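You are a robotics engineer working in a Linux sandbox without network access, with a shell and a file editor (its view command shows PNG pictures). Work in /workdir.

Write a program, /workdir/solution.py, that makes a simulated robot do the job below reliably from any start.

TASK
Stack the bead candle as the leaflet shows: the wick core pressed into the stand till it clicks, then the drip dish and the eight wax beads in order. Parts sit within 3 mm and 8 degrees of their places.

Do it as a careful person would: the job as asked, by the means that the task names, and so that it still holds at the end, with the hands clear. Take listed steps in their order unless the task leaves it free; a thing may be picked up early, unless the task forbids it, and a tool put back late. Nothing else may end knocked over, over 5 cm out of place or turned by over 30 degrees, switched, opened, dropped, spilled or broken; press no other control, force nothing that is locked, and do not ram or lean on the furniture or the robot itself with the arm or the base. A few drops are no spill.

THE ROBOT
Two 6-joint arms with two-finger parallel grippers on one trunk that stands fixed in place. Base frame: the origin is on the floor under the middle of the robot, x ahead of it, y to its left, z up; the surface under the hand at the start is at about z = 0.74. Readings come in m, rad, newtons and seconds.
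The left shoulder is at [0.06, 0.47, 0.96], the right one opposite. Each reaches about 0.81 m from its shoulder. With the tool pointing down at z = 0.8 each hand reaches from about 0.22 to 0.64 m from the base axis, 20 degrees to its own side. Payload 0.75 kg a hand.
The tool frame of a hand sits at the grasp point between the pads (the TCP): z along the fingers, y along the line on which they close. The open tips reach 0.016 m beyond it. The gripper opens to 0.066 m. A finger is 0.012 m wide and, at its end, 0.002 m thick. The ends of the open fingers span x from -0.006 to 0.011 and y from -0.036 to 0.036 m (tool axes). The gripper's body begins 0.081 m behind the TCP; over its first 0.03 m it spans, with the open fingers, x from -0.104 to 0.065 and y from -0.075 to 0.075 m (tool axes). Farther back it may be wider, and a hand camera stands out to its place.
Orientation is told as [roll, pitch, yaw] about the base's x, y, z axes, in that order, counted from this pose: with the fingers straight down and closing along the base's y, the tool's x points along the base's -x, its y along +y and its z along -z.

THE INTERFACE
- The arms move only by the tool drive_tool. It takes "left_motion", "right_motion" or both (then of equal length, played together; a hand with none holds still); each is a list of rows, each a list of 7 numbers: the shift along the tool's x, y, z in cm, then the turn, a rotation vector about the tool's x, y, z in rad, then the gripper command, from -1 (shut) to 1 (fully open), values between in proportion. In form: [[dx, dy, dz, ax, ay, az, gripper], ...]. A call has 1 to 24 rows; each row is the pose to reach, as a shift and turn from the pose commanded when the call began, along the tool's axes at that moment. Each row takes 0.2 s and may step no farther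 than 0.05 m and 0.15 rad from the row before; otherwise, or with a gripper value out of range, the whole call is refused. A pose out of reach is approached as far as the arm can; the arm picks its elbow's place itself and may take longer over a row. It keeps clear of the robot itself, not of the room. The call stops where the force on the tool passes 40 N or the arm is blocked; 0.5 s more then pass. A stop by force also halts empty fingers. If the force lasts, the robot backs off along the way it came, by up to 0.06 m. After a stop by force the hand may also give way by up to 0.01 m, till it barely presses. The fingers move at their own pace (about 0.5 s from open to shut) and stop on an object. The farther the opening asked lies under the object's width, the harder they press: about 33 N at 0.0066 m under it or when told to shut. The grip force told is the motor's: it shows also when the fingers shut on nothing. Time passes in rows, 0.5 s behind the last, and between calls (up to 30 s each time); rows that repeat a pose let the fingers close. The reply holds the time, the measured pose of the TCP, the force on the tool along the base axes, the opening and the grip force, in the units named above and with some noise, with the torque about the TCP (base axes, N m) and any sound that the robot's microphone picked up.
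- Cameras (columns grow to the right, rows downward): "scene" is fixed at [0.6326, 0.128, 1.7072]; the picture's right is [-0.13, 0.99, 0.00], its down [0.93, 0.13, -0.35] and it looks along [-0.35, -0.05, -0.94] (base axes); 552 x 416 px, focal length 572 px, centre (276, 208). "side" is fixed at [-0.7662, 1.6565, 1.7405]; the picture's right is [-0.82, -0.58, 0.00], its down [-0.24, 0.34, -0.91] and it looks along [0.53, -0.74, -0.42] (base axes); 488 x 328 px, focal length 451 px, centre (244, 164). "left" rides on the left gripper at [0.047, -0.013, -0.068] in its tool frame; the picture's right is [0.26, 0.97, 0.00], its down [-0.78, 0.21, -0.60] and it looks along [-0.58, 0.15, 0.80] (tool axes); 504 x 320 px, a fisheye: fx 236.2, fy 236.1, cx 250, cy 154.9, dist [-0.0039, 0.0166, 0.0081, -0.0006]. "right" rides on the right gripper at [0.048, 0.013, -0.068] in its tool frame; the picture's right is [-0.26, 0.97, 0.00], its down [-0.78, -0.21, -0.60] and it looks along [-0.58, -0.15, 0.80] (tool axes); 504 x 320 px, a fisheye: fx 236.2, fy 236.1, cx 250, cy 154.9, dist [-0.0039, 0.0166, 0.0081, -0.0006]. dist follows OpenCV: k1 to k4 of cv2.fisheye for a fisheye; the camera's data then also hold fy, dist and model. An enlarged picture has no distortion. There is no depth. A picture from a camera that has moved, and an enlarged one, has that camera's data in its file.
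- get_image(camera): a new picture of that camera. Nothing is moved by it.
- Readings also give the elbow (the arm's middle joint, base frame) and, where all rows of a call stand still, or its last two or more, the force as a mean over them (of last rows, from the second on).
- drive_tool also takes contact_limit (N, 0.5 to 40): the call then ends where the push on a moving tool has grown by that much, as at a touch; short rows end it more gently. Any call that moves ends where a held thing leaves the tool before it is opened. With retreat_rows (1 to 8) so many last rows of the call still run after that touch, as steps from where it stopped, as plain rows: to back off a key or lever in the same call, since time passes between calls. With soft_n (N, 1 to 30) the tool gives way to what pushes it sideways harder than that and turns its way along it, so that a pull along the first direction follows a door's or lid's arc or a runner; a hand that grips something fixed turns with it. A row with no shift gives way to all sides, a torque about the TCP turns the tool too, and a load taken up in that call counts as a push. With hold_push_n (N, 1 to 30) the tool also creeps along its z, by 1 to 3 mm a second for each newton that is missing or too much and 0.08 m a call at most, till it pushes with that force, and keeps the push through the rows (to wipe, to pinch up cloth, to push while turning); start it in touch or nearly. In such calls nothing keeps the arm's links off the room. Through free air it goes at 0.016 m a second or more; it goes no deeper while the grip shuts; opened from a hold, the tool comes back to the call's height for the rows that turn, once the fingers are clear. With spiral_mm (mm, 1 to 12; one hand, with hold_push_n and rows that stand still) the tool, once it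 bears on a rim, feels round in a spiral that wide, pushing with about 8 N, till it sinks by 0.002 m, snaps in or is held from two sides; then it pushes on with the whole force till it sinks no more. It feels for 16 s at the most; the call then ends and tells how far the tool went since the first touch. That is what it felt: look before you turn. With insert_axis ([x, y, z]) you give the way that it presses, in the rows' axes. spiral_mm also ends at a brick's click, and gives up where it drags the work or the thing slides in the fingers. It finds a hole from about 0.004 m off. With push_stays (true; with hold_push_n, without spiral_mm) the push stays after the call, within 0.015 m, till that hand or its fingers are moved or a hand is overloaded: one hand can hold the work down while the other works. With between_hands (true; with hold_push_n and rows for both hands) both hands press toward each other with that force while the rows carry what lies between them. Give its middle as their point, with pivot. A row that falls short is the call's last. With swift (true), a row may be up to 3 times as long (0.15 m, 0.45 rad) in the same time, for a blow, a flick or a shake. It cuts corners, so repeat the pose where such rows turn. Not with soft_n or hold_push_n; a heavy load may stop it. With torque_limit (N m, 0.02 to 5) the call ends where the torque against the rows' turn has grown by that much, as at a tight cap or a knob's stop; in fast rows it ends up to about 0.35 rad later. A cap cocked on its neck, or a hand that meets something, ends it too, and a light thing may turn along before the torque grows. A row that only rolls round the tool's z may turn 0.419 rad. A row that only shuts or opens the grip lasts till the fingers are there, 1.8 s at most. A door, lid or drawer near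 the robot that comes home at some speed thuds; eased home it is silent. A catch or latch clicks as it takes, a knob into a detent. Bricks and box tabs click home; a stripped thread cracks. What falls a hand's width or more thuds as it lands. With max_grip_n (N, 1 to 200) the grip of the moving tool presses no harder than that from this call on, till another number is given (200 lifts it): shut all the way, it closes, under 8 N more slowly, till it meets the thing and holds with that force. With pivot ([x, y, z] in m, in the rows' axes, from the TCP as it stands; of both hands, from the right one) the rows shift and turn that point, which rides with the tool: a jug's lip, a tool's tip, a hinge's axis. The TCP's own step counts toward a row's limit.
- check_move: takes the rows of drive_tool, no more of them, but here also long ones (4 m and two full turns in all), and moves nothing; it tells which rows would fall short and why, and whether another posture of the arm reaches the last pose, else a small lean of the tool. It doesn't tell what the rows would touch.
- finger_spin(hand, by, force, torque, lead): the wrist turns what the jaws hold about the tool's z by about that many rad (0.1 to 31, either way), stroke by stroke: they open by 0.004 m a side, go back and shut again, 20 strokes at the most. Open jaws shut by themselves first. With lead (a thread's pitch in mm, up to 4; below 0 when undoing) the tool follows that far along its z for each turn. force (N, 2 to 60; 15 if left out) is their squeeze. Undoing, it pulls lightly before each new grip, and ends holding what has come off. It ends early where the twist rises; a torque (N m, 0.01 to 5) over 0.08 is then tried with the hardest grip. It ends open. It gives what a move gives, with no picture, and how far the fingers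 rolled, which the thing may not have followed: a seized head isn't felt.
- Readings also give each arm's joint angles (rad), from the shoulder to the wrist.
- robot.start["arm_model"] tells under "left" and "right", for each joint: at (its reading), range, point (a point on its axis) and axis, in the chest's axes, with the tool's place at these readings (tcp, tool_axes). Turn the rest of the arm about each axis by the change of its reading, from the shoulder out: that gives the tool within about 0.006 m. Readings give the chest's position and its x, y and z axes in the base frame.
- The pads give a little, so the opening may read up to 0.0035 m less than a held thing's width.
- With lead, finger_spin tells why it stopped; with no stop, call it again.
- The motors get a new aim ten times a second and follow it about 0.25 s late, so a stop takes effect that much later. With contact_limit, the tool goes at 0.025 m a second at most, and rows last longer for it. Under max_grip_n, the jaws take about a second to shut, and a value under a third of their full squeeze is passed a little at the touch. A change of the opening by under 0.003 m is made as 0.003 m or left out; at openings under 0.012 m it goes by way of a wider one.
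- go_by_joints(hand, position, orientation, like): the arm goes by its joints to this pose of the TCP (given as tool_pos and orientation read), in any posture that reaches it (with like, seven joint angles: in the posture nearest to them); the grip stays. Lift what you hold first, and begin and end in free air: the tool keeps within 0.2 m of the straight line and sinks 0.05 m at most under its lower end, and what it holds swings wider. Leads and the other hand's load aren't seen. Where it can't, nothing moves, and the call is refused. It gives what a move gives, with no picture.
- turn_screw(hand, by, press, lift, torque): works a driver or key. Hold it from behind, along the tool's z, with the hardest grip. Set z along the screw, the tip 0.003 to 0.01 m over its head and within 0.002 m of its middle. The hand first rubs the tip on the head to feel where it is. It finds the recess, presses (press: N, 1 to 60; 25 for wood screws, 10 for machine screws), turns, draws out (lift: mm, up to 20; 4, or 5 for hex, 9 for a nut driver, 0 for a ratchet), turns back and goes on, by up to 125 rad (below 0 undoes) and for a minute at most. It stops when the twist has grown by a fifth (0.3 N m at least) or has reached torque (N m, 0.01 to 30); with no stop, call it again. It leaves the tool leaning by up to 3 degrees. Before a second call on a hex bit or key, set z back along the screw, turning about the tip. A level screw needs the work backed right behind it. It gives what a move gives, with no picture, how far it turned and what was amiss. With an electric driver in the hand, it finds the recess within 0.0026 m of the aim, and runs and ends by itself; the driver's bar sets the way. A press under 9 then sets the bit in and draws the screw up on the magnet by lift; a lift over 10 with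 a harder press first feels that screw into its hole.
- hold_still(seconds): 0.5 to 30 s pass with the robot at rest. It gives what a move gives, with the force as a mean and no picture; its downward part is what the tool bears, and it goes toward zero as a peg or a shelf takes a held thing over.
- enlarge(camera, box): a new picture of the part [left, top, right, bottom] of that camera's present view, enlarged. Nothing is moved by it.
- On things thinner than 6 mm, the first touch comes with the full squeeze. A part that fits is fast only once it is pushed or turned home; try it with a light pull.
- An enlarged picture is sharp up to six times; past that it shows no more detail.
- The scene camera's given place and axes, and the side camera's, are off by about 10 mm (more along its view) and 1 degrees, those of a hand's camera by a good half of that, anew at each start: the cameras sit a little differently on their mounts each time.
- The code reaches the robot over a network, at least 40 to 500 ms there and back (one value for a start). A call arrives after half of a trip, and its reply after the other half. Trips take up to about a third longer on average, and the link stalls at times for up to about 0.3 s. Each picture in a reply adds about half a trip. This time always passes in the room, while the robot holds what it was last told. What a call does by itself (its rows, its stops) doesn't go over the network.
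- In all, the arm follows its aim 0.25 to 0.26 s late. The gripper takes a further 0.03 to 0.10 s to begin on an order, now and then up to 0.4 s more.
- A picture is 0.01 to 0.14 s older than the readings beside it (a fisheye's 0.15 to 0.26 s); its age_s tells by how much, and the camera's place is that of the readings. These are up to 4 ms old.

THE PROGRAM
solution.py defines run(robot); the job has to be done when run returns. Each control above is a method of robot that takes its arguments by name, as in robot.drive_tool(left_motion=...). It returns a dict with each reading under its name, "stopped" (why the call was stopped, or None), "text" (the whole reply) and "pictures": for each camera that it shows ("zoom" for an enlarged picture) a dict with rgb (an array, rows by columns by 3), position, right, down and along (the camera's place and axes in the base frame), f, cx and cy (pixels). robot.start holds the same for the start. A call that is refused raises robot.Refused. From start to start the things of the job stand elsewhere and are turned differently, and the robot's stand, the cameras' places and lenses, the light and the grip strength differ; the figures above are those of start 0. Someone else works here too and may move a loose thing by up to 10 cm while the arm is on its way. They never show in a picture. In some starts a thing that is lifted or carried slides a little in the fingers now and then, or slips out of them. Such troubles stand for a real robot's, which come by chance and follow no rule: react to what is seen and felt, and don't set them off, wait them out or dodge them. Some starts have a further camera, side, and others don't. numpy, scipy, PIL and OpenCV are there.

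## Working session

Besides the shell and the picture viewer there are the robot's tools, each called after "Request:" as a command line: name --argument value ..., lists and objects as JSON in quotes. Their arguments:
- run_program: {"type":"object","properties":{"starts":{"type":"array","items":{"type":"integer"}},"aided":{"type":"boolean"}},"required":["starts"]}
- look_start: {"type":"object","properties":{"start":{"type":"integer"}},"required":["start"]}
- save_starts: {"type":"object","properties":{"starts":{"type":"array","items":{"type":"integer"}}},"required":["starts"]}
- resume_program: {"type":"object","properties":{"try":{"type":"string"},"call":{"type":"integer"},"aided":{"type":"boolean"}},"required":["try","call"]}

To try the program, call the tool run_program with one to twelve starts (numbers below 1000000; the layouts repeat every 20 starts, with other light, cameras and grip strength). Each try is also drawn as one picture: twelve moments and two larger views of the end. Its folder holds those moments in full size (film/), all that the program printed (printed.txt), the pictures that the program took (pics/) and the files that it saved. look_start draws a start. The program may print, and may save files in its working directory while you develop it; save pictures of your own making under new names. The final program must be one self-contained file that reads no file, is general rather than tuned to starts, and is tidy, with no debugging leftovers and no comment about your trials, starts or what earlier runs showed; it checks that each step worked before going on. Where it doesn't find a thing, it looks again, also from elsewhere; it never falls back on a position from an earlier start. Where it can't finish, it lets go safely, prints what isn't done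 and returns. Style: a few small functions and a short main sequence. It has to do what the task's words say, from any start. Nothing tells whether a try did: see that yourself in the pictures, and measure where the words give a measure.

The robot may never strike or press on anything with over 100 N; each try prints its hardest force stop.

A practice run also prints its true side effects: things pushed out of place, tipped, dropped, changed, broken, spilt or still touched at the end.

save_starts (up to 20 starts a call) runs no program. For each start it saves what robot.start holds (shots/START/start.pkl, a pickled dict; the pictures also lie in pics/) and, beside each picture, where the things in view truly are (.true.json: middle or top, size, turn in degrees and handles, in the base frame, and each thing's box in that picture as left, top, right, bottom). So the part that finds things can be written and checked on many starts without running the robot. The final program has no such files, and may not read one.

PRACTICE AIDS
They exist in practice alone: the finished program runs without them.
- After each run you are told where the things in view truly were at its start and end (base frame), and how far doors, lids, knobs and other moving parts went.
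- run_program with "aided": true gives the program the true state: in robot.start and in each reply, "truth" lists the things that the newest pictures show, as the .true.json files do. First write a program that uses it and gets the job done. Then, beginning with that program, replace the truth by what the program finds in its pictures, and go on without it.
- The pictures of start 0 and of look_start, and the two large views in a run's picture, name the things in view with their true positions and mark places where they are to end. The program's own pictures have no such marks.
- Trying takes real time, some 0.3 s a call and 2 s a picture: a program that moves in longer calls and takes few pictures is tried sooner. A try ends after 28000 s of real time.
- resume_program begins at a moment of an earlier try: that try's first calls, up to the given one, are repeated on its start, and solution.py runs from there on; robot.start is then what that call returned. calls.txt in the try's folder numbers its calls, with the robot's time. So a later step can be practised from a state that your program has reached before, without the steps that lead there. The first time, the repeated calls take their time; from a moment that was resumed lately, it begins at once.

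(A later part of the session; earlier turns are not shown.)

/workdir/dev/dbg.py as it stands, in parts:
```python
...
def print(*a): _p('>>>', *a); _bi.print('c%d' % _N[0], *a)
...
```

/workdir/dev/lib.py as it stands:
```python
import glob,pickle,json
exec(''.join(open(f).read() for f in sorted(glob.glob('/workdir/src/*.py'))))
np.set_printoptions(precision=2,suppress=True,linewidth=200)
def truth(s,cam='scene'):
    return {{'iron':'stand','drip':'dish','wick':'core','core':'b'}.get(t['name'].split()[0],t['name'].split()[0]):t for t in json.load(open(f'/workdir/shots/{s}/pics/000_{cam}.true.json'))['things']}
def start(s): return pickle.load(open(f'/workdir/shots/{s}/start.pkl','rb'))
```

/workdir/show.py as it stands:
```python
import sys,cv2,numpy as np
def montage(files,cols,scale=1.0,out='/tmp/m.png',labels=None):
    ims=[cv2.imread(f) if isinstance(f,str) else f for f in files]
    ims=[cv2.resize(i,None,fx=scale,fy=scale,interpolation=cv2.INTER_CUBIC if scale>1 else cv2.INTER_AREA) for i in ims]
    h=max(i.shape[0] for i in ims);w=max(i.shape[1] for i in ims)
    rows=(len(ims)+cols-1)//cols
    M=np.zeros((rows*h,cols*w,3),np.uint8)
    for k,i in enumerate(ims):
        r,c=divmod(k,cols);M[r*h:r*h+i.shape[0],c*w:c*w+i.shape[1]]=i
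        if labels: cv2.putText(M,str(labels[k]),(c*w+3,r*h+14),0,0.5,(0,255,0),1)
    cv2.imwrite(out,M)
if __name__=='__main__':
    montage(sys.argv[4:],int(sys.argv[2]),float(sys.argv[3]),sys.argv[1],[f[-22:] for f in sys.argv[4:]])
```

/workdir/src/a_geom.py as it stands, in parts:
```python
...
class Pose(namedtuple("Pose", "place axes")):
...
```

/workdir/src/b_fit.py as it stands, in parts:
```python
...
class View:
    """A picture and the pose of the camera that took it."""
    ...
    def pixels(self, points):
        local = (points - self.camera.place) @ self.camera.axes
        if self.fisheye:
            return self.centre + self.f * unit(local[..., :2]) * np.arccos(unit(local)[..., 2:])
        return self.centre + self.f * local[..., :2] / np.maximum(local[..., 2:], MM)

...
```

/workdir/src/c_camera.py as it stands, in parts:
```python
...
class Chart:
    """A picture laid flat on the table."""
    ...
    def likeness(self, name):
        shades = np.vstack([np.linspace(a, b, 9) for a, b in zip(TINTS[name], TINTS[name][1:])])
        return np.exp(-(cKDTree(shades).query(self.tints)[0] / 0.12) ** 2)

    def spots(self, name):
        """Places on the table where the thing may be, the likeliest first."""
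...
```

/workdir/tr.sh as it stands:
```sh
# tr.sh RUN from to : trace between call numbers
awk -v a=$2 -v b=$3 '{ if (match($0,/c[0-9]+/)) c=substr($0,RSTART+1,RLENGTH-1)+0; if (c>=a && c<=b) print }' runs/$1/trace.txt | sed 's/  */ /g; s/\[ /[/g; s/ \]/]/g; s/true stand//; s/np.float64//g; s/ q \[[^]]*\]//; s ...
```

Request:
run_program --starts '[5,18,11,2,14,17]' --aided true

```text
start 5: the program ran to its end; ended at 742 s after 630 calls; force stops 0; side effects: none; picture: runs/011_start5/film.png
truly, at the start (base frame, m): iron candle stand middle [0.416, 0.174, 0.757], turned -149.0 degrees; drip dish middle [0.357, -0.009, 0.754], turned -44.0 degrees; fluted wax bead middle [0.45, 0.319, 0.757], turned 85.0 degrees; flat wax bead middle [0.417, 0.522, 0.752], turned 34.0 degrees; round wax bead middle [0.32, -0.189, 0.751], turned 172.0 degrees; six-sided wax bead middle [0.335, 0.526, 0.754], turned -68.0 degrees; drum wax bead middle [0.443, -0.04, 0.756], turned 90.0 degrees; flower wax bead middle [0.34, 0.394, 0.754], turned -154.0 degrees; cone wax bead middle [0.437, 0.053, 0.758], turned -97.0 degrees; small wax bead middle [0.453, 0.372, 0.755], turned 177.0 degrees; wick core middle [0.44, -0.11, 0.825], turned 90.0 degrees; core board middle [0.395, -0.035, 0.755], turned -90.0 degrees; bead board middle [0.412, 0.399, 0.744], turned -95.0 degrees; bead candle leaflet middle [0.642, 0.144, 0.873], turned -94.0 degrees
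truly, at the end (base frame, m): iron candle stand middle [0.416, 0.174, 0.757], turned -149.0 degrees; drip dish middle [0.416, 0.174, 0.779], turned -26.0 degrees; fluted wax bead middle [0.416, 0.174, 0.785], turned 97.0 degrees; flat wax bead middle [0.416, 0.174, 0.798], turned -85.0 degrees; round wax bead middle [0.416, 0.174, 0.814], turned -162.0 degrees; six-sided wax bead middle [0.416, 0.174, 0.832], turned 165.0 degrees; drum wax bead middle [0.416, 0.174, 0.846], turned 102.0 degrees; flower wax bead middle [0.416, 0.174, 0.858], turned 180.0 degrees; cone wax bead middle [0.416, 0.173, 0.872], turned -144.0 degrees; small wax bead middle [0.416, 0.174, 0.887], turned 152.0 degrees; wick core middle [0.416, 0.174, 0.832], turned 105.0 degrees; bead board middle [0.412, 0.399, 0.744], turned -95.0 degrees
c630 end, 1183 s

start 18: the program ran to its end; ended at 854 s after 711 calls; force stops 0; side effects: none; picture: runs/011_start18/film.png
truly, at the start (base frame, m): iron candle stand middle [0.445, 0.085, 0.757], turned -90.0 degrees; drip dish middle [0.495, -0.145, 0.754], turned -76.0 degrees; fluted wax bead middle [0.505, 0.22, 0.757], turned -166.0 degrees; flat wax bead middle [0.359, 0.19, 0.753], turned -120.0 degrees; round wax bead middle [0.351, -0.173, 0.756], turned -3.0 degrees; six-sided wax bead middle [0.403, 0.35, 0.756], turned 90.0 degrees; drum wax bead middle [0.403, -0.009, 0.754], turned 169.0 degrees; flower wax bead middle [0.501, 0.317, 0.754], turned 167.0 degrees; cone wax bead middle [0.498, -0.033, 0.758], turned -4.0 degrees; small wax bead middle [0.424, 0.185, 0.753], turned -178.0 degrees; wick core middle [0.496, -0.203, 0.825], turned 90.0 degrees; bead board middle [0.445, 0.305, 0.744],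 turned -90.0 degrees; core board middle [0.45, -0.128, 0.755], turned -90.0 degrees; bead candle leaflet middle [0.67, 0.05, 0.873], turned -86.0 degrees
truly, at the end (base frame, m): iron candle stand middle [0.445, 0.085, 0.757], turned -90.0 degrees; drip dish middle [0.444, 0.086, 0.779], turned -71.0 degrees; fluted wax bead middle [0.445, 0.085, 0.785], turned 178.0 degrees; flat wax bead middle [0.445, 0.085, 0.798], turned -55.0 degrees; round wax bead middle [0.445, 0.085, 0.814], turned -123.0 degrees; six-sided wax bead middle [0.445, 0.085, 0.832], turned 103.0 degrees; drum wax bead middle [0.445, 0.085, 0.846], turned 132.0 degrees; flower wax bead middle [0.445, 0.085, 0.858], turned 140.0 degrees; cone wax bead middle [0.445, 0.085, 0.872], turned 6.0 degrees; small wax bead middle [0.445, 0.085, 0.887], turned -140.0 degrees; wick core middle [0.445, 0.085, 0.832], turned 119.0 degrees; bead board middle [0.445, 0.306, 0.744], turned -90.0 degrees
c711 end, 1322 s

start 11: the program ran to its end; ended at 767 s after 683 calls; force stops 0; side effects: none; picture: runs/011_start11/film.png
truly, at the start (base frame, m): iron candle stand middle [0.336, 0.102, 0.757], turned -87.0 degrees; drip dish middle [0.305, -0.09, 0.754], turned 90.0 degrees; fluted wax bead middle [0.388, 0.238, 0.757], turned 86.0 degrees; flat wax bead middle [0.315, 0.426, 0.754], turned -101.0 degrees; round wax bead middle [0.379, -0.267, 0.753], turned 16.0 degrees; six-sided wax bead middle [0.284, 0.357, 0.756], turned 94.0 degrees; drum wax bead middle [0.41, -0.135, 0.756], turned -171.0 degrees; flower wax bead middle [0.313, 0.221, 0.754], turned -49.0 degrees; cone wax bead middle [0.273, -0.024, 0.758], turned 169.0 degrees; small wax bead middle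 [0.41, 0.432, 0.753], turned 159.0 degrees; wick core middle [0.39, -0.21, 0.825], turned 90.0 degrees; bead candle leaflet middle [0.595, 0.129, 0.873], turned -88.0 degrees; bead board middle [0.349, 0.317, 0.744], turned -94.0 degrees; core board middle [0.345, -0.135, 0.755], turned -90.0 degrees
truly, at the end (base frame, m): iron candle stand middle [0.336, 0.102, 0.757], turned -87.0 degrees; drip dish middle [0.337, 0.102, 0.779], turned 104.0 degrees; fluted wax bead middle [0.337, 0.102, 0.785], turned 67.0 degrees; flat wax bead middle [0.336, 0.102, 0.798], turned -151.0 degrees; round wax bead middle [0.336, 0.101, 0.814], turned 19.0 degrees; six-sided wax bead middle [0.336, 0.102, 0.832], turned 93.0 degrees; drum wax bead middle [0.336, 0.102, 0.846], turned -147.0 degrees; flower wax bead middle [0.336, 0.102, 0.858], turned -59.0 degrees; cone wax bead middle [0.336, 0.102, 0.872], turned 142.0 degrees; small wax bead middle [0.336, 0.102, 0.887], turned 17.0 degrees; wick core middle [0.336, 0.102, 0.832], turned 112.0 degrees; bead board middle [0.349, 0.317, 0.744], turned -94.0 degrees; teal t-shirt middle [0.523, 0.634, 0.79], its own corners (two of the hem, then the upper outer ends) [[0.623, 0.591, 0.746], [0.59, 0.609, 0.745], [0.62, 0.674, 0.775], [0.62, 0.659, 0.748]], the middle of its top edge [0.465, 0.656, 0.822], 12% lying open; folded teal t-shirt middle [0.579, -0.479, 0.769], turned -89.0 degrees; washing basket middle [0.52, 0.64, 0.782], turned -90.0 degrees; folded teal t-shirt middle [0.596, -0.474, 0.749], turned -91.0 degrees
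c385 Trouble: stopped in row 4 (left hand): the held thing left the tool; the commanded pose is now the measured one
c683 end, 1271 s

start 2: the program ran to its end; ended at 809 s after 691 calls; force stops 0; side effects: none; picture: runs/011_start2/film.png
truly, at the start (base frame, m): iron candle stand middle [0.461, 0.034, 0.757], turned -5.0 degrees; drip dish middle [0.361, -0.094, 0.754], turned 179.0 degrees; fluted wax bead middle [0.495, 0.199, 0.757], turned -112.0 degrees; flat wax bead middle [0.461, 0.378, 0.754], turned 173.0 degrees; round wax bead middle [0.398, -0.299, 0.76], turned 89.0 degrees; six-sided wax bead middle [0.371, 0.344, 0.756], turned 20.0 degrees; drum wax bead middle [0.473, -0.193, 0.756], turned -134.0 degrees; flower wax bead middle [0.384, 0.238, 0.754], turned -28.0 degrees; cone wax bead middle [0.491, -0.122, 0.758], turned 89.0 degrees; small wax bead middle [0.415, 0.134, 0.752], turned -104.0 degrees; wick core middle [0.487, -0.269, 0.825], turned 89.0 degrees; core board middle [0.443, -0.193, 0.755], turned -91.0 degrees; bead board middle [0.452, 0.261, 0.744], turned -82.0 degrees; bead candle leaflet middle [0.673, 0.089, 0.873], turned -89.0 degrees
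truly, at the end (base frame, m): iron candle stand middle [0.461, 0.034, 0.757], turned -5.0 degrees; drip dish middle [0.461, 0.033, 0.779], turned -177.0 degrees; fluted wax bead middle [0.461, 0.034, 0.785], turned -127.0 degrees; flat wax bead middle [0.461, 0.034, 0.798], turned 135.0 degrees; round wax bead middle [0.461, 0.035, 0.814], turned 117.0 degrees; six-sided wax bead middle [0.461, 0.035, 0.832], turned -15.0 degrees; drum wax bead middle [0.461, 0.035, 0.846], turned -113.0 degrees; flower wax bead middle [0.461, 0.035, 0.858], turned -37.0 degrees; cone wax bead middle [0.461, 0.034, 0.872], turned 105.0 degrees; small wax bead middle [0.461, 0.034, 0.887], turned -60.0 degrees; wick core middle [0.461, 0.034, 0.832], turned 120.0 degrees; bead board middle [0.452, 0.263, 0.744], turned -83.0 degrees; core board middle [0.441, -0.194, 0.755], turned -91.0 degrees; teal t-shirt middle [0.623, 0.584, 0.79], its own corners (two of the hem, then the upper outer ends) [[0.723, 0.541, 0.746], [0.69, 0.559, 0.745], [0.72, 0.624, 0.775], [0.72, 0.609, 0.748]], the middle of its top edge [0.565, 0.606, 0.822], 12% lying open
c691 end, 1283 s

start 14: the program ran to its end; ended at 1027 s after 942 calls; force stops 0; side effects: none; picture: runs/011_start14/film.png
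truly, at the start (base frame, m): iron candle stand middle [0.391, 0.139, 0.757], turned -95.0 degrees; drip dish middle [0.444, 0.038, 0.753], turned 3.0 degrees; fluted wax bead middle [0.428, 0.25, 0.757], turned -155.0 degrees; flat wax bead middle [0.325, 0.27, 0.754], turned -46.0 degrees; round wax bead middle [0.344, -0.239, 0.751], turned -10.0 degrees; six-sided wax bead middle [0.307, 0.478, 0.753], turned 1.0 degrees; drum wax bead middle [0.439, -0.042, 0.756], turned 153.0 degrees; flower wax bead middle [0.303, 0.373, 0.753], turned 70.0 degrees; cone wax bead middle [0.371, 0.042, 0.755], turned 65.0 degrees; small wax bead middle [0.444, 0.353, 0.755], turned 89.0 degrees; wick core middle [0.44, -0.16, 0.825], turned 90.0 degrees; core board middle [0.395, -0.085, 0.755], turned -90.0 degrees; bead candle leaflet middle [0.62, 0.079, 0.873], turned -94.0 degrees; bead board middle [0.396, 0.352, 0.744], turned -91.0 degrees
truly, at the end (base frame, m): iron candle stand middle [0.391, 0.138, 0.757], turned -95.0 degrees; drip dish middle [0.444, 0.037, 0.753], turned 3.0 degrees; fluted wax bead middle [0.428, 0.25, 0.757], turned -155.0 degrees; flat wax bead middle [0.325, 0.27, 0.754], turned -46.0 degrees; round wax bead middle [0.344, -0.239, 0.751], turned -10.0 degrees; six-sided wax bead middle [0.307, 0.478, 0.753], turned 1.0 degrees; drum wax bead middle [0.439, -0.042, 0.756], turned 153.0 degrees; flower wax bead middle [0.303, 0.373, 0.753], turned 70.0 degrees; cone wax bead middle [0.371, 0.042, 0.755], turned 65.0 degrees; small wax bead middle [0.444, 0.353, 0.755], turned 89.0 degrees; wick core middle [0.391, 0.137, 0.833], turned 114.0 degrees; bead board middle [0.396, 0.352, 0.744], turned -91.0 degrees; teal t-shirt middle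 [0.573, 0.684, 0.79], its own corners (two of the hem, then the upper outer ends) [[0.673, 0.641, 0.746], [0.64, 0.659, 0.745], [0.67, 0.724, 0.775], [0.67, 0.709, 0.748]], the middle of its top edge [0.515, 0.706, 0.822], 12% lying open
c125 Trouble: the core did not click
c244 Trouble: the core is nowhere to be seen
c360 Trouble: the core is nowhere to be seen
c476 Trouble: the core is nowhere to be seen
c592 Trouble: the core is nowhere to be seen
c709 Trouble: the core is nowhere to be seen
c826 Trouble: the core is nowhere to be seen
c942 Trouble: the core is nowhere to be seen
c942 Not done: core, dish, fluted, flat, round, six-sided, drum, flower, cone, small
c942 end, 1396 s

start 17: the program ran to its end; ended at 418 s after 392 calls; force stops 0; side effects: none; picture: runs/011_start17/film.png
truly, at the start (base frame, m): iron candle stand middle [0.422, 0.115, 0.757], turned 98.0 degrees; drip dish middle [0.307, -0.1, 0.754], turned 8.0 degrees; fluted wax bead middle [0.441, 0.242, 0.754], turned -172.0 degrees; flat wax bead middle [0.323, 0.254, 0.754], turned -112.0 degrees; round wax bead middle [0.38, -0.116, 0.76], turned -180.0 degrees; six-sided wax bead middle [0.294, 0.423, 0.755], turned -164.0 degrees; drum wax bead middle [0.44, -0.097, 0.756], turned 85.0 degrees; flower wax bead middle [0.367, 0.472, 0.754], turned 105.0 degrees; cone wax bead middle [0.446, -0.02, 0.758], turned 85.0 degrees; small wax bead middle [0.443, 0.406, 0.755], turned -38.0 degrees; wick core middle [0.431, -0.167, 0.825], turned 85.0 degrees; core board middle [0.392, -0.088, 0.755], turned -95.0 degrees; bead candle leaflet middle [0.617, 0.158, 0.873], turned -86.0 degrees; bead board middle [0.391, 0.363, 0.744], turned -86.0 degrees; folded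 teal t-shirt middle [0.629, -0.429, 0.769], turned -89.0 degrees; folded teal t-shirt middle [0.646, -0.424, 0.749], turned -91.0 degrees
truly, at the end (base frame, m): iron candle stand middle [0.422, 0.115, 0.757], turned 98.0 degrees; drip dish middle [0.286, -0.104, 0.751], turned 14.0 degrees; fluted wax bead middle [0.441, 0.242, 0.754], turned -172.0 degrees; flat wax bead middle [0.323, 0.254, 0.754], turned -112.0 degrees; round wax bead middle [0.381, -0.117, 0.76], turned -180.0 degrees; six-sided wax bead middle [0.294, 0.423, 0.755], turned -164.0 degrees; drum wax bead middle [0.441, -0.097, 0.756], turned 86.0 degrees; flower wax bead middle [0.367, 0.472, 0.754], turned 105.0 degrees; cone wax bead middle [0.446, -0.02, 0.758], turned 86.0 degrees; small wax bead middle [0.443, 0.406, 0.755], turned -38.0 degrees; wick core middle [0.422, 0.115, 0.832], turned 104.0 degrees; bead board middle [0.391, 0.363, 0.744], turned -86.0 degrees; teal t-shirt middle [0.573, 0.684, 0.79], its own corners (two of the hem, then the upper outer ends) [[0.672, 0.641, 0.746], [0.64, 0.66, 0.745], [0.67, 0.724, 0.775], [0.67, 0.709, 0.748]], the middle of its top edge [0.514, 0.706, 0.822], 12% lying open
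c118 Trouble: stopped in row 6 (left hand): the held thing left the tool; the commanded pose is now the measured one
c165 Trouble: the dish is not where it was
c201 Trouble: the dish is not where it was
c239 Trouble: the dish is not where it was
c275 Trouble: the dish is not where it was
c313 Trouble: the dish is not where it was
c351 Trouble: the dish is not where it was
c389 Trouble: the dish is not where it was
c389 Not done: dish, fluted, flat, round, six-sided, drum, flower, cone, small
c392 end, 612 s
```

```bash
cd /workdir && sh tr.sh 011_start14 88 126 | cut -c1-140; echo; sh tr.sh 011_start17 96 168 | grep -v "^ c1[0-9][0-9] . .* w 6" | cut -c1-170
```

```text
 c88 r [385.5 143. 818.3] lag [-1.1 0. -17.9 -8.8] F [-1.1 -1.4 -0.3] w 8.5  [391. 139.]/0 core rel [0. -2. 862.]/1
 c89 r [385.2 143. 818.4] lag [-1.3 -0.1 -13.9 -8.7] F [-0.5 -0.5 0.5] w 8.5  [391. 139.]/0 core rel [-1. -1. 862.]/1
 c90 r [385.1 144.8 820.] lag [-0.5 -0.1 -9.7 -6.6] F [0.7 0.3 0.8] w 8.5  [391. 139.]/0 core rel [-1. 0. 863.]/0
 c91 r [385. 145.2 820.2] lag [0.4 0. -7.4 -4.] F [0.7 1.4 0.3] w 8.5  [391. 139.]/0 core rel [-1. 0. 863.]/0
 c92 r [384.1 144.6 818.5] lag [1.3 -0.4 -6.4 -2.2] F [1. 1.4 1.1] w 8.5  [391. 139.]/0 core rel [-2. 0. 862.]/0
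 c93 r [383.3 141.6 812.6] lag [2.3 -0.7 -6.5 -4.7] F [-1.8 -4.9 0.9] w 8.5  [391. 139.]/0 core rel [-2. -3. 856.]/1
 c94 r [385.3 141.9 807.2] lag [1.7 -0.7 -7. -6.1] F [-1.2 -2.1 2.1] w 8.5  [391. 139.]/0 core rel [0. -3. 851.]/1
 c95 r [385.9 143.4 805.6] lag [0.7 -0.2 -4.6 -5.9] F [-1.2 -2.6 3.1] w 8.5  [391. 139.]/0 core rel [0. -1. 849.]/1
 c96 r [386.3 144.5 804.1] lag [-0.2 0.2 -3.6 -3.9] F [0.3 0.3 1.2] w 8.5  [391. 139.]/0 core rel [1. -1. 848.]/0
 c97 r [386.1 145. 803.1] lag [-0.4 0.2 -2.8 -0.8] F [1.2 2.2 2.3] w 8.5  [391. 139.]/0 core rel [0. 0. 846.]/0
 c98 r [386. 144.9 803.] lag [0.4 0.4 -0.9 2.] F [1.9 3.6 3.8] w 8.5  [391. 139.]/0 core rel [0. 0. 846.]/0
 c99 r [385.8 145. 803.] lag [0.7 0.4 1.2 4.7] F [3.4 5.2 5.1] w 8.5  [391. 139.]/0 core rel [0. 0. 846.]/0
 c100 r [385.8 144.9 803.] lag [0.2 0.6 3.4 7.2] F [3.6 5.6 5.7] w 8.5  [391. 139.]/0 core rel [0. -1. 846.]/0
 c101 r [383.9 141.8 796.7] lag [1.4 0.2 2.5 5.4] F [2.8 6. 6.1] w 8.5  [391. 139.]/0 core rel [-5. -8. 840.]/7
 c102 r [384.1 141.9 796.6] lag [1.4 0.1 7.1 3.5] F [-0.9 -3.3 11.8] w 8.5  [391. 139.]/0 core rel [-4. -8. 840.]/8
 c103 r [384.2 141.8 796.5] lag [2.2 -0.9 -17.2 -6.6] F [0.4 1.8 1.8] w 8.5  [391. 139.]/0 core rel [-4. -8. 840.]/8
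 glide False off [-0.8 -1.3 3.2]
== press_core right c103 t181
 c104 r [384.4 141.9 796.6] lag [2.1 0.3 -10.5 -7.6] F [-1.4 -1.7 3.7] w 8.5  [391. 139.]/0 core rel [-4. -8. 840.]/7
 c105 r [384.5 142.5 796.1] lag [2.6 -0.1 -6.8 -5.1] F [-1.9 -3.3 5.3] w 8.5  [391. 139.]/0 core rel [-4. -7. 839.]/6
 c106 r [384.6 142.6 795.8] lag [2.4 -0.6 -3.3 -1.9] F [-1.7 -2.3 5.9] w 8.5  [391. 139.]/0 core rel [-3. -7. 839.]/6
 c107 r [384.7 142.6 795.7] lag [3.3 -0.9 0.4 1.2] F [-4.1 -5.7 9.2] w 8.5  [391. 139.]/0 core rel [-3. -7. 839.]/6
 c108 r [384.9 142.8 795.] lag [3.3 0.4 4.6 2.9] F [-3.4 -6.3 11.5] w 8.5  [391. 139.]/0 core rel [-3. -6. 838.]/6
 c109 r [384.9 143.1 794.3] lag [3.6 0.7 7.3 6.5] F [-0.5 -1.1 11.3] w 8.5  [391. 139.]/0 core rel [-3. -6. 838.]/5
 c110 r [384.9 143. 794.1] lag [3.6 1.6 11.2 9.2] F [2.6 4.4 13.1] w 8.5  [391. 139.]/0 core rel [-3. -6. 838.]/5
 c111 r [385. 143.1 793.8] lag [4. 3. 15.1 11.7] F [-0.9 -1.3 15.8] w 8.5  [391. 139.]/0 core rel [-3. -5. 837.]/5
 c112 r [385. 143.2 793.7] lag [4.6 4.7 19.1 14.4] F [-0.2 2.4 19.] w 8.5  [391. 139.]/0 core rel [-3. -5. 837.]/5
 c113 r [385. 143.3 793.5] lag [5. 6.4 22.8 17.5] F [1.3 5.9 20.7] w 8.5  [391. 139.]/0 core rel [-2. -5. 837.]/5
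 c114 r [384.7 143. 793.4] lag [5.6 7.1 25.7 21.7] F [8.6 18.4 14.8] w 8.5  [391. 139.]/0 core rel [-3. -6. 837.]/5
 c115 r [384.6 142.8 793.3] lag [5.3 7. 28.6 25.9] F [9.3 18.6 18.4] w 8.5  [391. 139.]/0 core rel [-3. -6. 837.]/6
 c116 r [384. 141.2 792.8] lag [4.8 7.6 33.3 27.1] F [8.6 17.8 22.6] w 8.5  [391. 138.]/0 core rel [-3. -6. 837.]/6
 c117 r [384. 141. 792.7] lag [4.5 8.7 38.5 28.1] F [7.5 15.3 21.9] w 8.5  [391. 138.]/0 core rel [-3. -6. 836.]/6
 c118 r [384.2 141.2 792.5] lag [3.9 8.9 42.5 30.6] F [4.2 6.4 30.7] w 8.5  [391. 138.]/0 core rel [-3. -6. 836.]/5
 c119 r [384.1 141.3 792.2] lag [3.9 10.1 46.4 33.1] F [5.4 10.7 30.] w 8.5  [391. 138.]/0 core rel [-3. -6. 836.]/5
 c120 r [384. 141.3 792.1] lag [3.9 11.1 50.5 35.6] F [5.8 13.5 30.1] w 8.5  [391. 138.]/0 core rel [-3. -6. 836.]/5
 c121 r [384.1 141.3 791.8] lag [4. 11.8 54.1 38.6] F [7.3 13.2 31.5] w 8.5  [391. 138.]/0 core rel [-3. -6. 836.]/5
 c122 r [384.1 141.4 791.6] lag [4.2 12.8 57.8 41.6] F [6.8 13.4 33.1] w 8.5  [391. 138.]/0 core rel [-3. -6. 836.]/5
 c123 r [384.8 141.6 791.1] lag [0.2 0.3 -0.7 0.3] F [-3.7 -6.8 9.5] w 8.5  [391. 138.]/0 core rel [-3. -5. 835.]/4
== let_go right c123 t214
 c124 r [383. 138.9 779.8] lag [0.3 0. -9.1 -3.9] F [0.3 -1. 0.3] w 65.5 
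 c125 r [364.3 103.2 804.9] lag [0.5 -0.3 -21.5 -8.2] F [3. 4.4 -1.7] w 65.5 
>>> Trouble: the core did not click
== survey c125 t218
 c126 r [365.1 107.6 977.6] lag [-0.7 6. -23.1 -11.1] F [-0.1 0.4 -1.7] w 65.5 

 c96 l [244.2 26.1 957.1] lag [-0.8 0.3 -6. -3.] F [-2. 4.3 -0.8] w 65.9 
 #20 c98 fit dish 0.70 at [294.5 -94.9 746.4] d [-6.4 1.7 3.9] ax [0.1 -0.6] | err [-13.5 5. -2.1] tilt 0
== best_grasp dish left c98 t160
 -> Grasp(cost=(0.27553555048964895), lean=30, spin=(0.0))
 c99 l [292.7 -91. 953.7] lag [1. 2.7 -6.2 -5.7] F [-0.5 1.5 0.] w 65.9 
 #21 c102 fit dish 0.61 at [297.2 -96.8 744.] d [2.7 -1.9 -2.5] ax [0.1 -0.6] | err [-10.8 3.2 -4.5] tilt 0
 glide True off [1. -0.2 0.9]
 #22 c108 fit dish 0.58 at [297.6 -96.6 743.7] d [0.4 0.2 -0.2] ax [0. -0.6] | err [-10.4 3.3 -4.8] tilt 0
 glide True off [-0.2 0.9 -0.1]
 #23 c113 fit dish 0.57 at [297.7 -96.7 744.] d [0. -0.1 0.3] ax [0.1 -0.6] | err [-10.3 3.2 -4.5] tilt 0
== take left c113 t180
 c114 l [298.3 -98.7 747.2] lag [2.1 -2.2 -6. -5.6] F [-1.3 4.5 2.4] w 57.8  [422. 115.]/0 dish rel [-114. -216. 755.]/0
 c115 l [294.9 -93.2 767.6] lag [-0.8 -1.2 -24. -8.] F [2.3 -5.8 -3.5] w 57.6  [422. 115.]/0 dish rel [-117. -210. 775.]/0
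 #24 c117 fit dish 0.53 at [294.5 -91.7 764.4] d [0.1 0.1 -0.1] ax [0.1 -0.9] | err [-10.5 3.2 -5.1] tilt 0
 held: tips ahead 1.2 up 3.2 lean 28.4 side -0.2
== thread dish left c117 t186
 !c118 drive_tool ['stopped in row 6 (left hand): the held thing left the tool; the commanded pose is now the measured one']
>>> Trouble: stopped in row 6 (left hand): the held thing left the tool; the commanded pose is now the measured one
== let_go left c119 t191
== survey c121 t193
 #25 c125 fit stand 0.83 at [408.3 121.4 718.7] d [-1.7 -4.4 -21.3] ax [1.6 5.] | err [-13.2 7.9 -21.3] tilt 0
== stack dish c125 t199
== shows_on_core dish c125 t199
 -> False
== pick dish c125 t199
 #26 c126 fit dish 0.22 at [369.3 -106.9 759.6] d [-0.6 0.8 12.6] ax [3.1 -4.6] | err [83.6 -3.4 14.] tilt 12
 #27 c126 fit dish 0.24 at [361.4 -133.2 685.6] d [-6.9 -24.8 -62.] ax [33.1 7.8] | err [78.5 -28.5 -61.] tilt 12
 #28 c127 fit dish 0.16 at [550. -38.2 695.4] d [6. -15.5 -51.7] ax [-0.1 13.6] | err [264. 67.1 -50.3] tilt 12
 #29 c127 fit dish 0.18 at [549.9 -35.2 707.] d [5.7 -12.5 -40.1] ax [-3.5 14.2] | err [263.6 70.1 -38.6] tilt 12
 #30 c128 fit dish 0.17 at [536.1 138.8 693.9] d [6. -19.1 -53.1] ax [-0.7 3.] | err [250. 243.1 -51.6] tilt 12
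 #31 c128 fit dish 0.18 at [536.3 137. 692.8] d [6.3 -20.3 -54.3] ax [-1.1 12.3] | err [250.2 242.2 -52.8] tilt 12
 #32 c129 fit dish 0.15 at [570.9 334.9 765.8] d [-11.3 -20.4 18.7] ax [-4.1 13.8] | err [284.5 440.2 20.1] tilt 12
 #33 c129 fit dish 0.17 at [589.2 340.5 759.] d [9.2 -15.5 11.3] ax [37.7 0.1] | err [306.9 444.5 12.1] tilt 12
== overlook dish left c129 t204
 #34 c132 fit dish 0.19 at [438.5 -23.9 746.8] d [16.5 -16.2 4.2] ax [0.6 -0.7] | err [152.6 80. 1.3] tilt 12
 #35 c132 fit dish 0.21 at [445.2 -16.6 740.5] d [22.3 -9.6 -2.2] ax [-16.6 -14.] | err [157.6 86. -5.4] tilt 12
 #36 c136 fit dish 0.16 at [512. 338.9 751.7] d [-5.6 -27.3 9.1] ax [6.7 -3.4] | err [226.7 442.6 6.2] tilt 12
 #37 c136 fit dish 0.31 at [464.5 325.4 769.1] d [-51.4 -40.5 25.8] ax [39.2 1.3] | err [182.3 429.6 22.1] tilt 12
 #38 c138 fit dish 0.13 at [634.2 480.3 725.3] d [-9.7 24.1 -17.2] ax [0.2 -3.4] | err [348.3 583.9 -20.2] tilt 12
 #39 c138 fit dish 0.25 at [769.4 610. 619.] d [127.5 153.9 -124.4] ax [39.1 -1.9] | err [487.2 713.8 -128.] tilt 12
 #40 c140 fit dish 0.13 at [693.2 522.6 713.1] d [15.3 52.3 -29.5] ax [1.2 -5.3] | err [407.4 626. -32.5] tilt 12
 #41 c140 fit dish 0.21 at [665.5 488.2 718.3] d [-10.5 18.1 -25.] ax [38.3 -2.9] | err [383.2 592. -28.6] tilt 12
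 #42 c142 fit dish 0.15 at [482.7 136. 741.6] d [-40.9 -7.9 -1.] ax [7.7 0.6] | err [197.4 240.1 -3.9] tilt 12
 #43 c142 fit dish 0.37 at [511. 147.4 723.8] d [-11. 3.5 -19.6] ax [39.7 1.9] | err [228.8 251.6 -23.3] tilt 12
== overlook dish left c142 t222
 #44 c145 fit dish 0.12 at [409. 191.3 723.7] d [-12.8 -12.3 -18.9] ax [3.2 2.1] | err [123.4 295.5 -21.8] tilt 12
 #45 c145 fit dish 0.15 at [432.9 197.9 755.6] d [12.9 -5.7 12.3] ax [37.9 0.8] | err [150.6 302. 8.7] tilt 12
 #46 c149 fit dish 0.20 at [680.2 -126.1 744.4] d [2.5 22.2 1.8] ax [6.6 5.] | err [394.8 -21.6 -1.2] tilt 12
 #47 c149 fit dish 0.46 at [678.5 -130. 739.7] d [2.5 18. -3.5] ax [37. 1.1] | err [396.1 -25.9 -7.1] tilt 12
== best_grasp dish left c152 t236
 -> Grasp(cost=inf, lean=-5, spin=(-2.792526803190927))
== best_grasp dish right c152 t236
 -> Grasp(cost=inf, lean=-5, spin=(-2.792526803190927))
== overlook dish left c152 t236
 #48 c155 fit dish 0.25 at [653.2 -135.6 787.] d [-25.4 -5.6 44.5] ax [36.1 1.3] | err [370.7 -31.5 40.3] tilt 12
 #49 c155 fit dish 0.21 at [661.4 -145.5 768.] d [-16.6 -15.9 24.9] ax [45.9 -7.3] | err [379.8 -42.2 20.3] tilt 12
 #50 c159 fit dish 0.23 at [358.8 -137.3 726.4] d [-7.3 -11. -16.2] ax [-1.8 4.4] | err [72.6 -32.8 -19.1] tilt 12
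 #51 c159 fit dish 0.25 at [372.4 -137.2 728.6] d [5.5 -11.3 -14.1] ax [-17.5 -0.7] | err [84.7 -33.3 -17.2] tilt 12
 #52 c161 fit dish 0.10 at [704.1 595.2 693.8] d [26.1 79. -48.7] ax [-0.8 -3.5] | err [418.1 698.9 -51.7] tilt 12
 #53 c161 fit dish 0.16 at [690.1 563.2 719.3] d [10.2 47. -24.] ax [-36.4 -2.6] | err [400.6 666.9 -27.5] tilt 12
 #54 c163 fit dish 0.14 at [611.6 419.5 767.] d [-14.5 -40.3 24.5] ax [-1.4 2.4] | err [325.4 523.8 21.5] tilt 12
 #55 c163 fit dish 0.21 at [623.9 428.1 753.6] d [-4.3 -31.9 10.2] ax [-41. 0.3] | err [333.9 532.1 6.5] tilt 12
 #56 c165 fit dish 0.12 at [546.7 -43.1 727.5] d [6.9 -7. -15.] ax [4.3 1.7] | err [261.1 61.1 -18.] tilt 12
 #57 c165 fit dish 0.14 at [555.2 -50.1 725.] d [14.3 -12.9 -18.] ax [-16.8 23.3] | err [267.6 56.2 -21.3] tilt 12
>>> Trouble: the dish is not where it was
== survey c165 t259
```

```bash
cd /workdir && cat > dev/charts.py <<'EOF'
import sys;sys.path[:0]=['dev','.']
from lib import *
from show import montage
def load(e):
    pic=dict(rgb=e['rgb'],f=e['f'],cx=e['c'][0],cy=e['c'][1])
    if e['fish']:pic['dist']=1
    return Chart(View(pic,Pose(*e['cam'])))
if __name__=='__main__':
    C=pickle.load(open(sys.argv[1]+'/charts.pkl','rb'));n=sys.argv[2];ims=[]
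    print([(i,e['call'],e['fish']) for i,e in enumerate(C)])
    for i in sys.argv[3:]:
        e=C[int(i)];c=load(e);ims+=[e['rgb'],np.uint8(np.dstack([c.likeness(n)]*3)*255)]
        u=c.view.pixels(np.array(e['truth'][n]['centre']));print(u,c.spots(n))
    montage(ims,2,1.4)
EOF
python3 dev/charts.py runs/011_start17 dish 2 3
```

```text
[(0, 5, False), (1, 92, False), (2, 124, False), (3, 134, True), (4, 147, True), (5, 157, True), (6, 169, False), (7, 179, True), (8, 193, True), (9, 205, False), (10, 215, True), (11, 231, True), (12, 243, False), (13, 253, True), (14, 267, True), (15, 279, False), (16, 289, True), (17, 305, True), (18, 317, False), (19, 327, True), (20, 343, True), (21, 355, False), (22, 365, True), (23, 381, True)]
[250.55 124.43] [[ 0.37 -0.11  0.74]
 [ 0.54 -0.02  0.74]
 [ 0.53  0.16  0.74]
 [ 0.58  0.36  0.74]]
[127.1  117.39] [[0.52 0.37 0.74]
 [0.64 0.46 0.74]
 [0.68 0.47 0.74]
 [0.52 0.14 0.74]]
```

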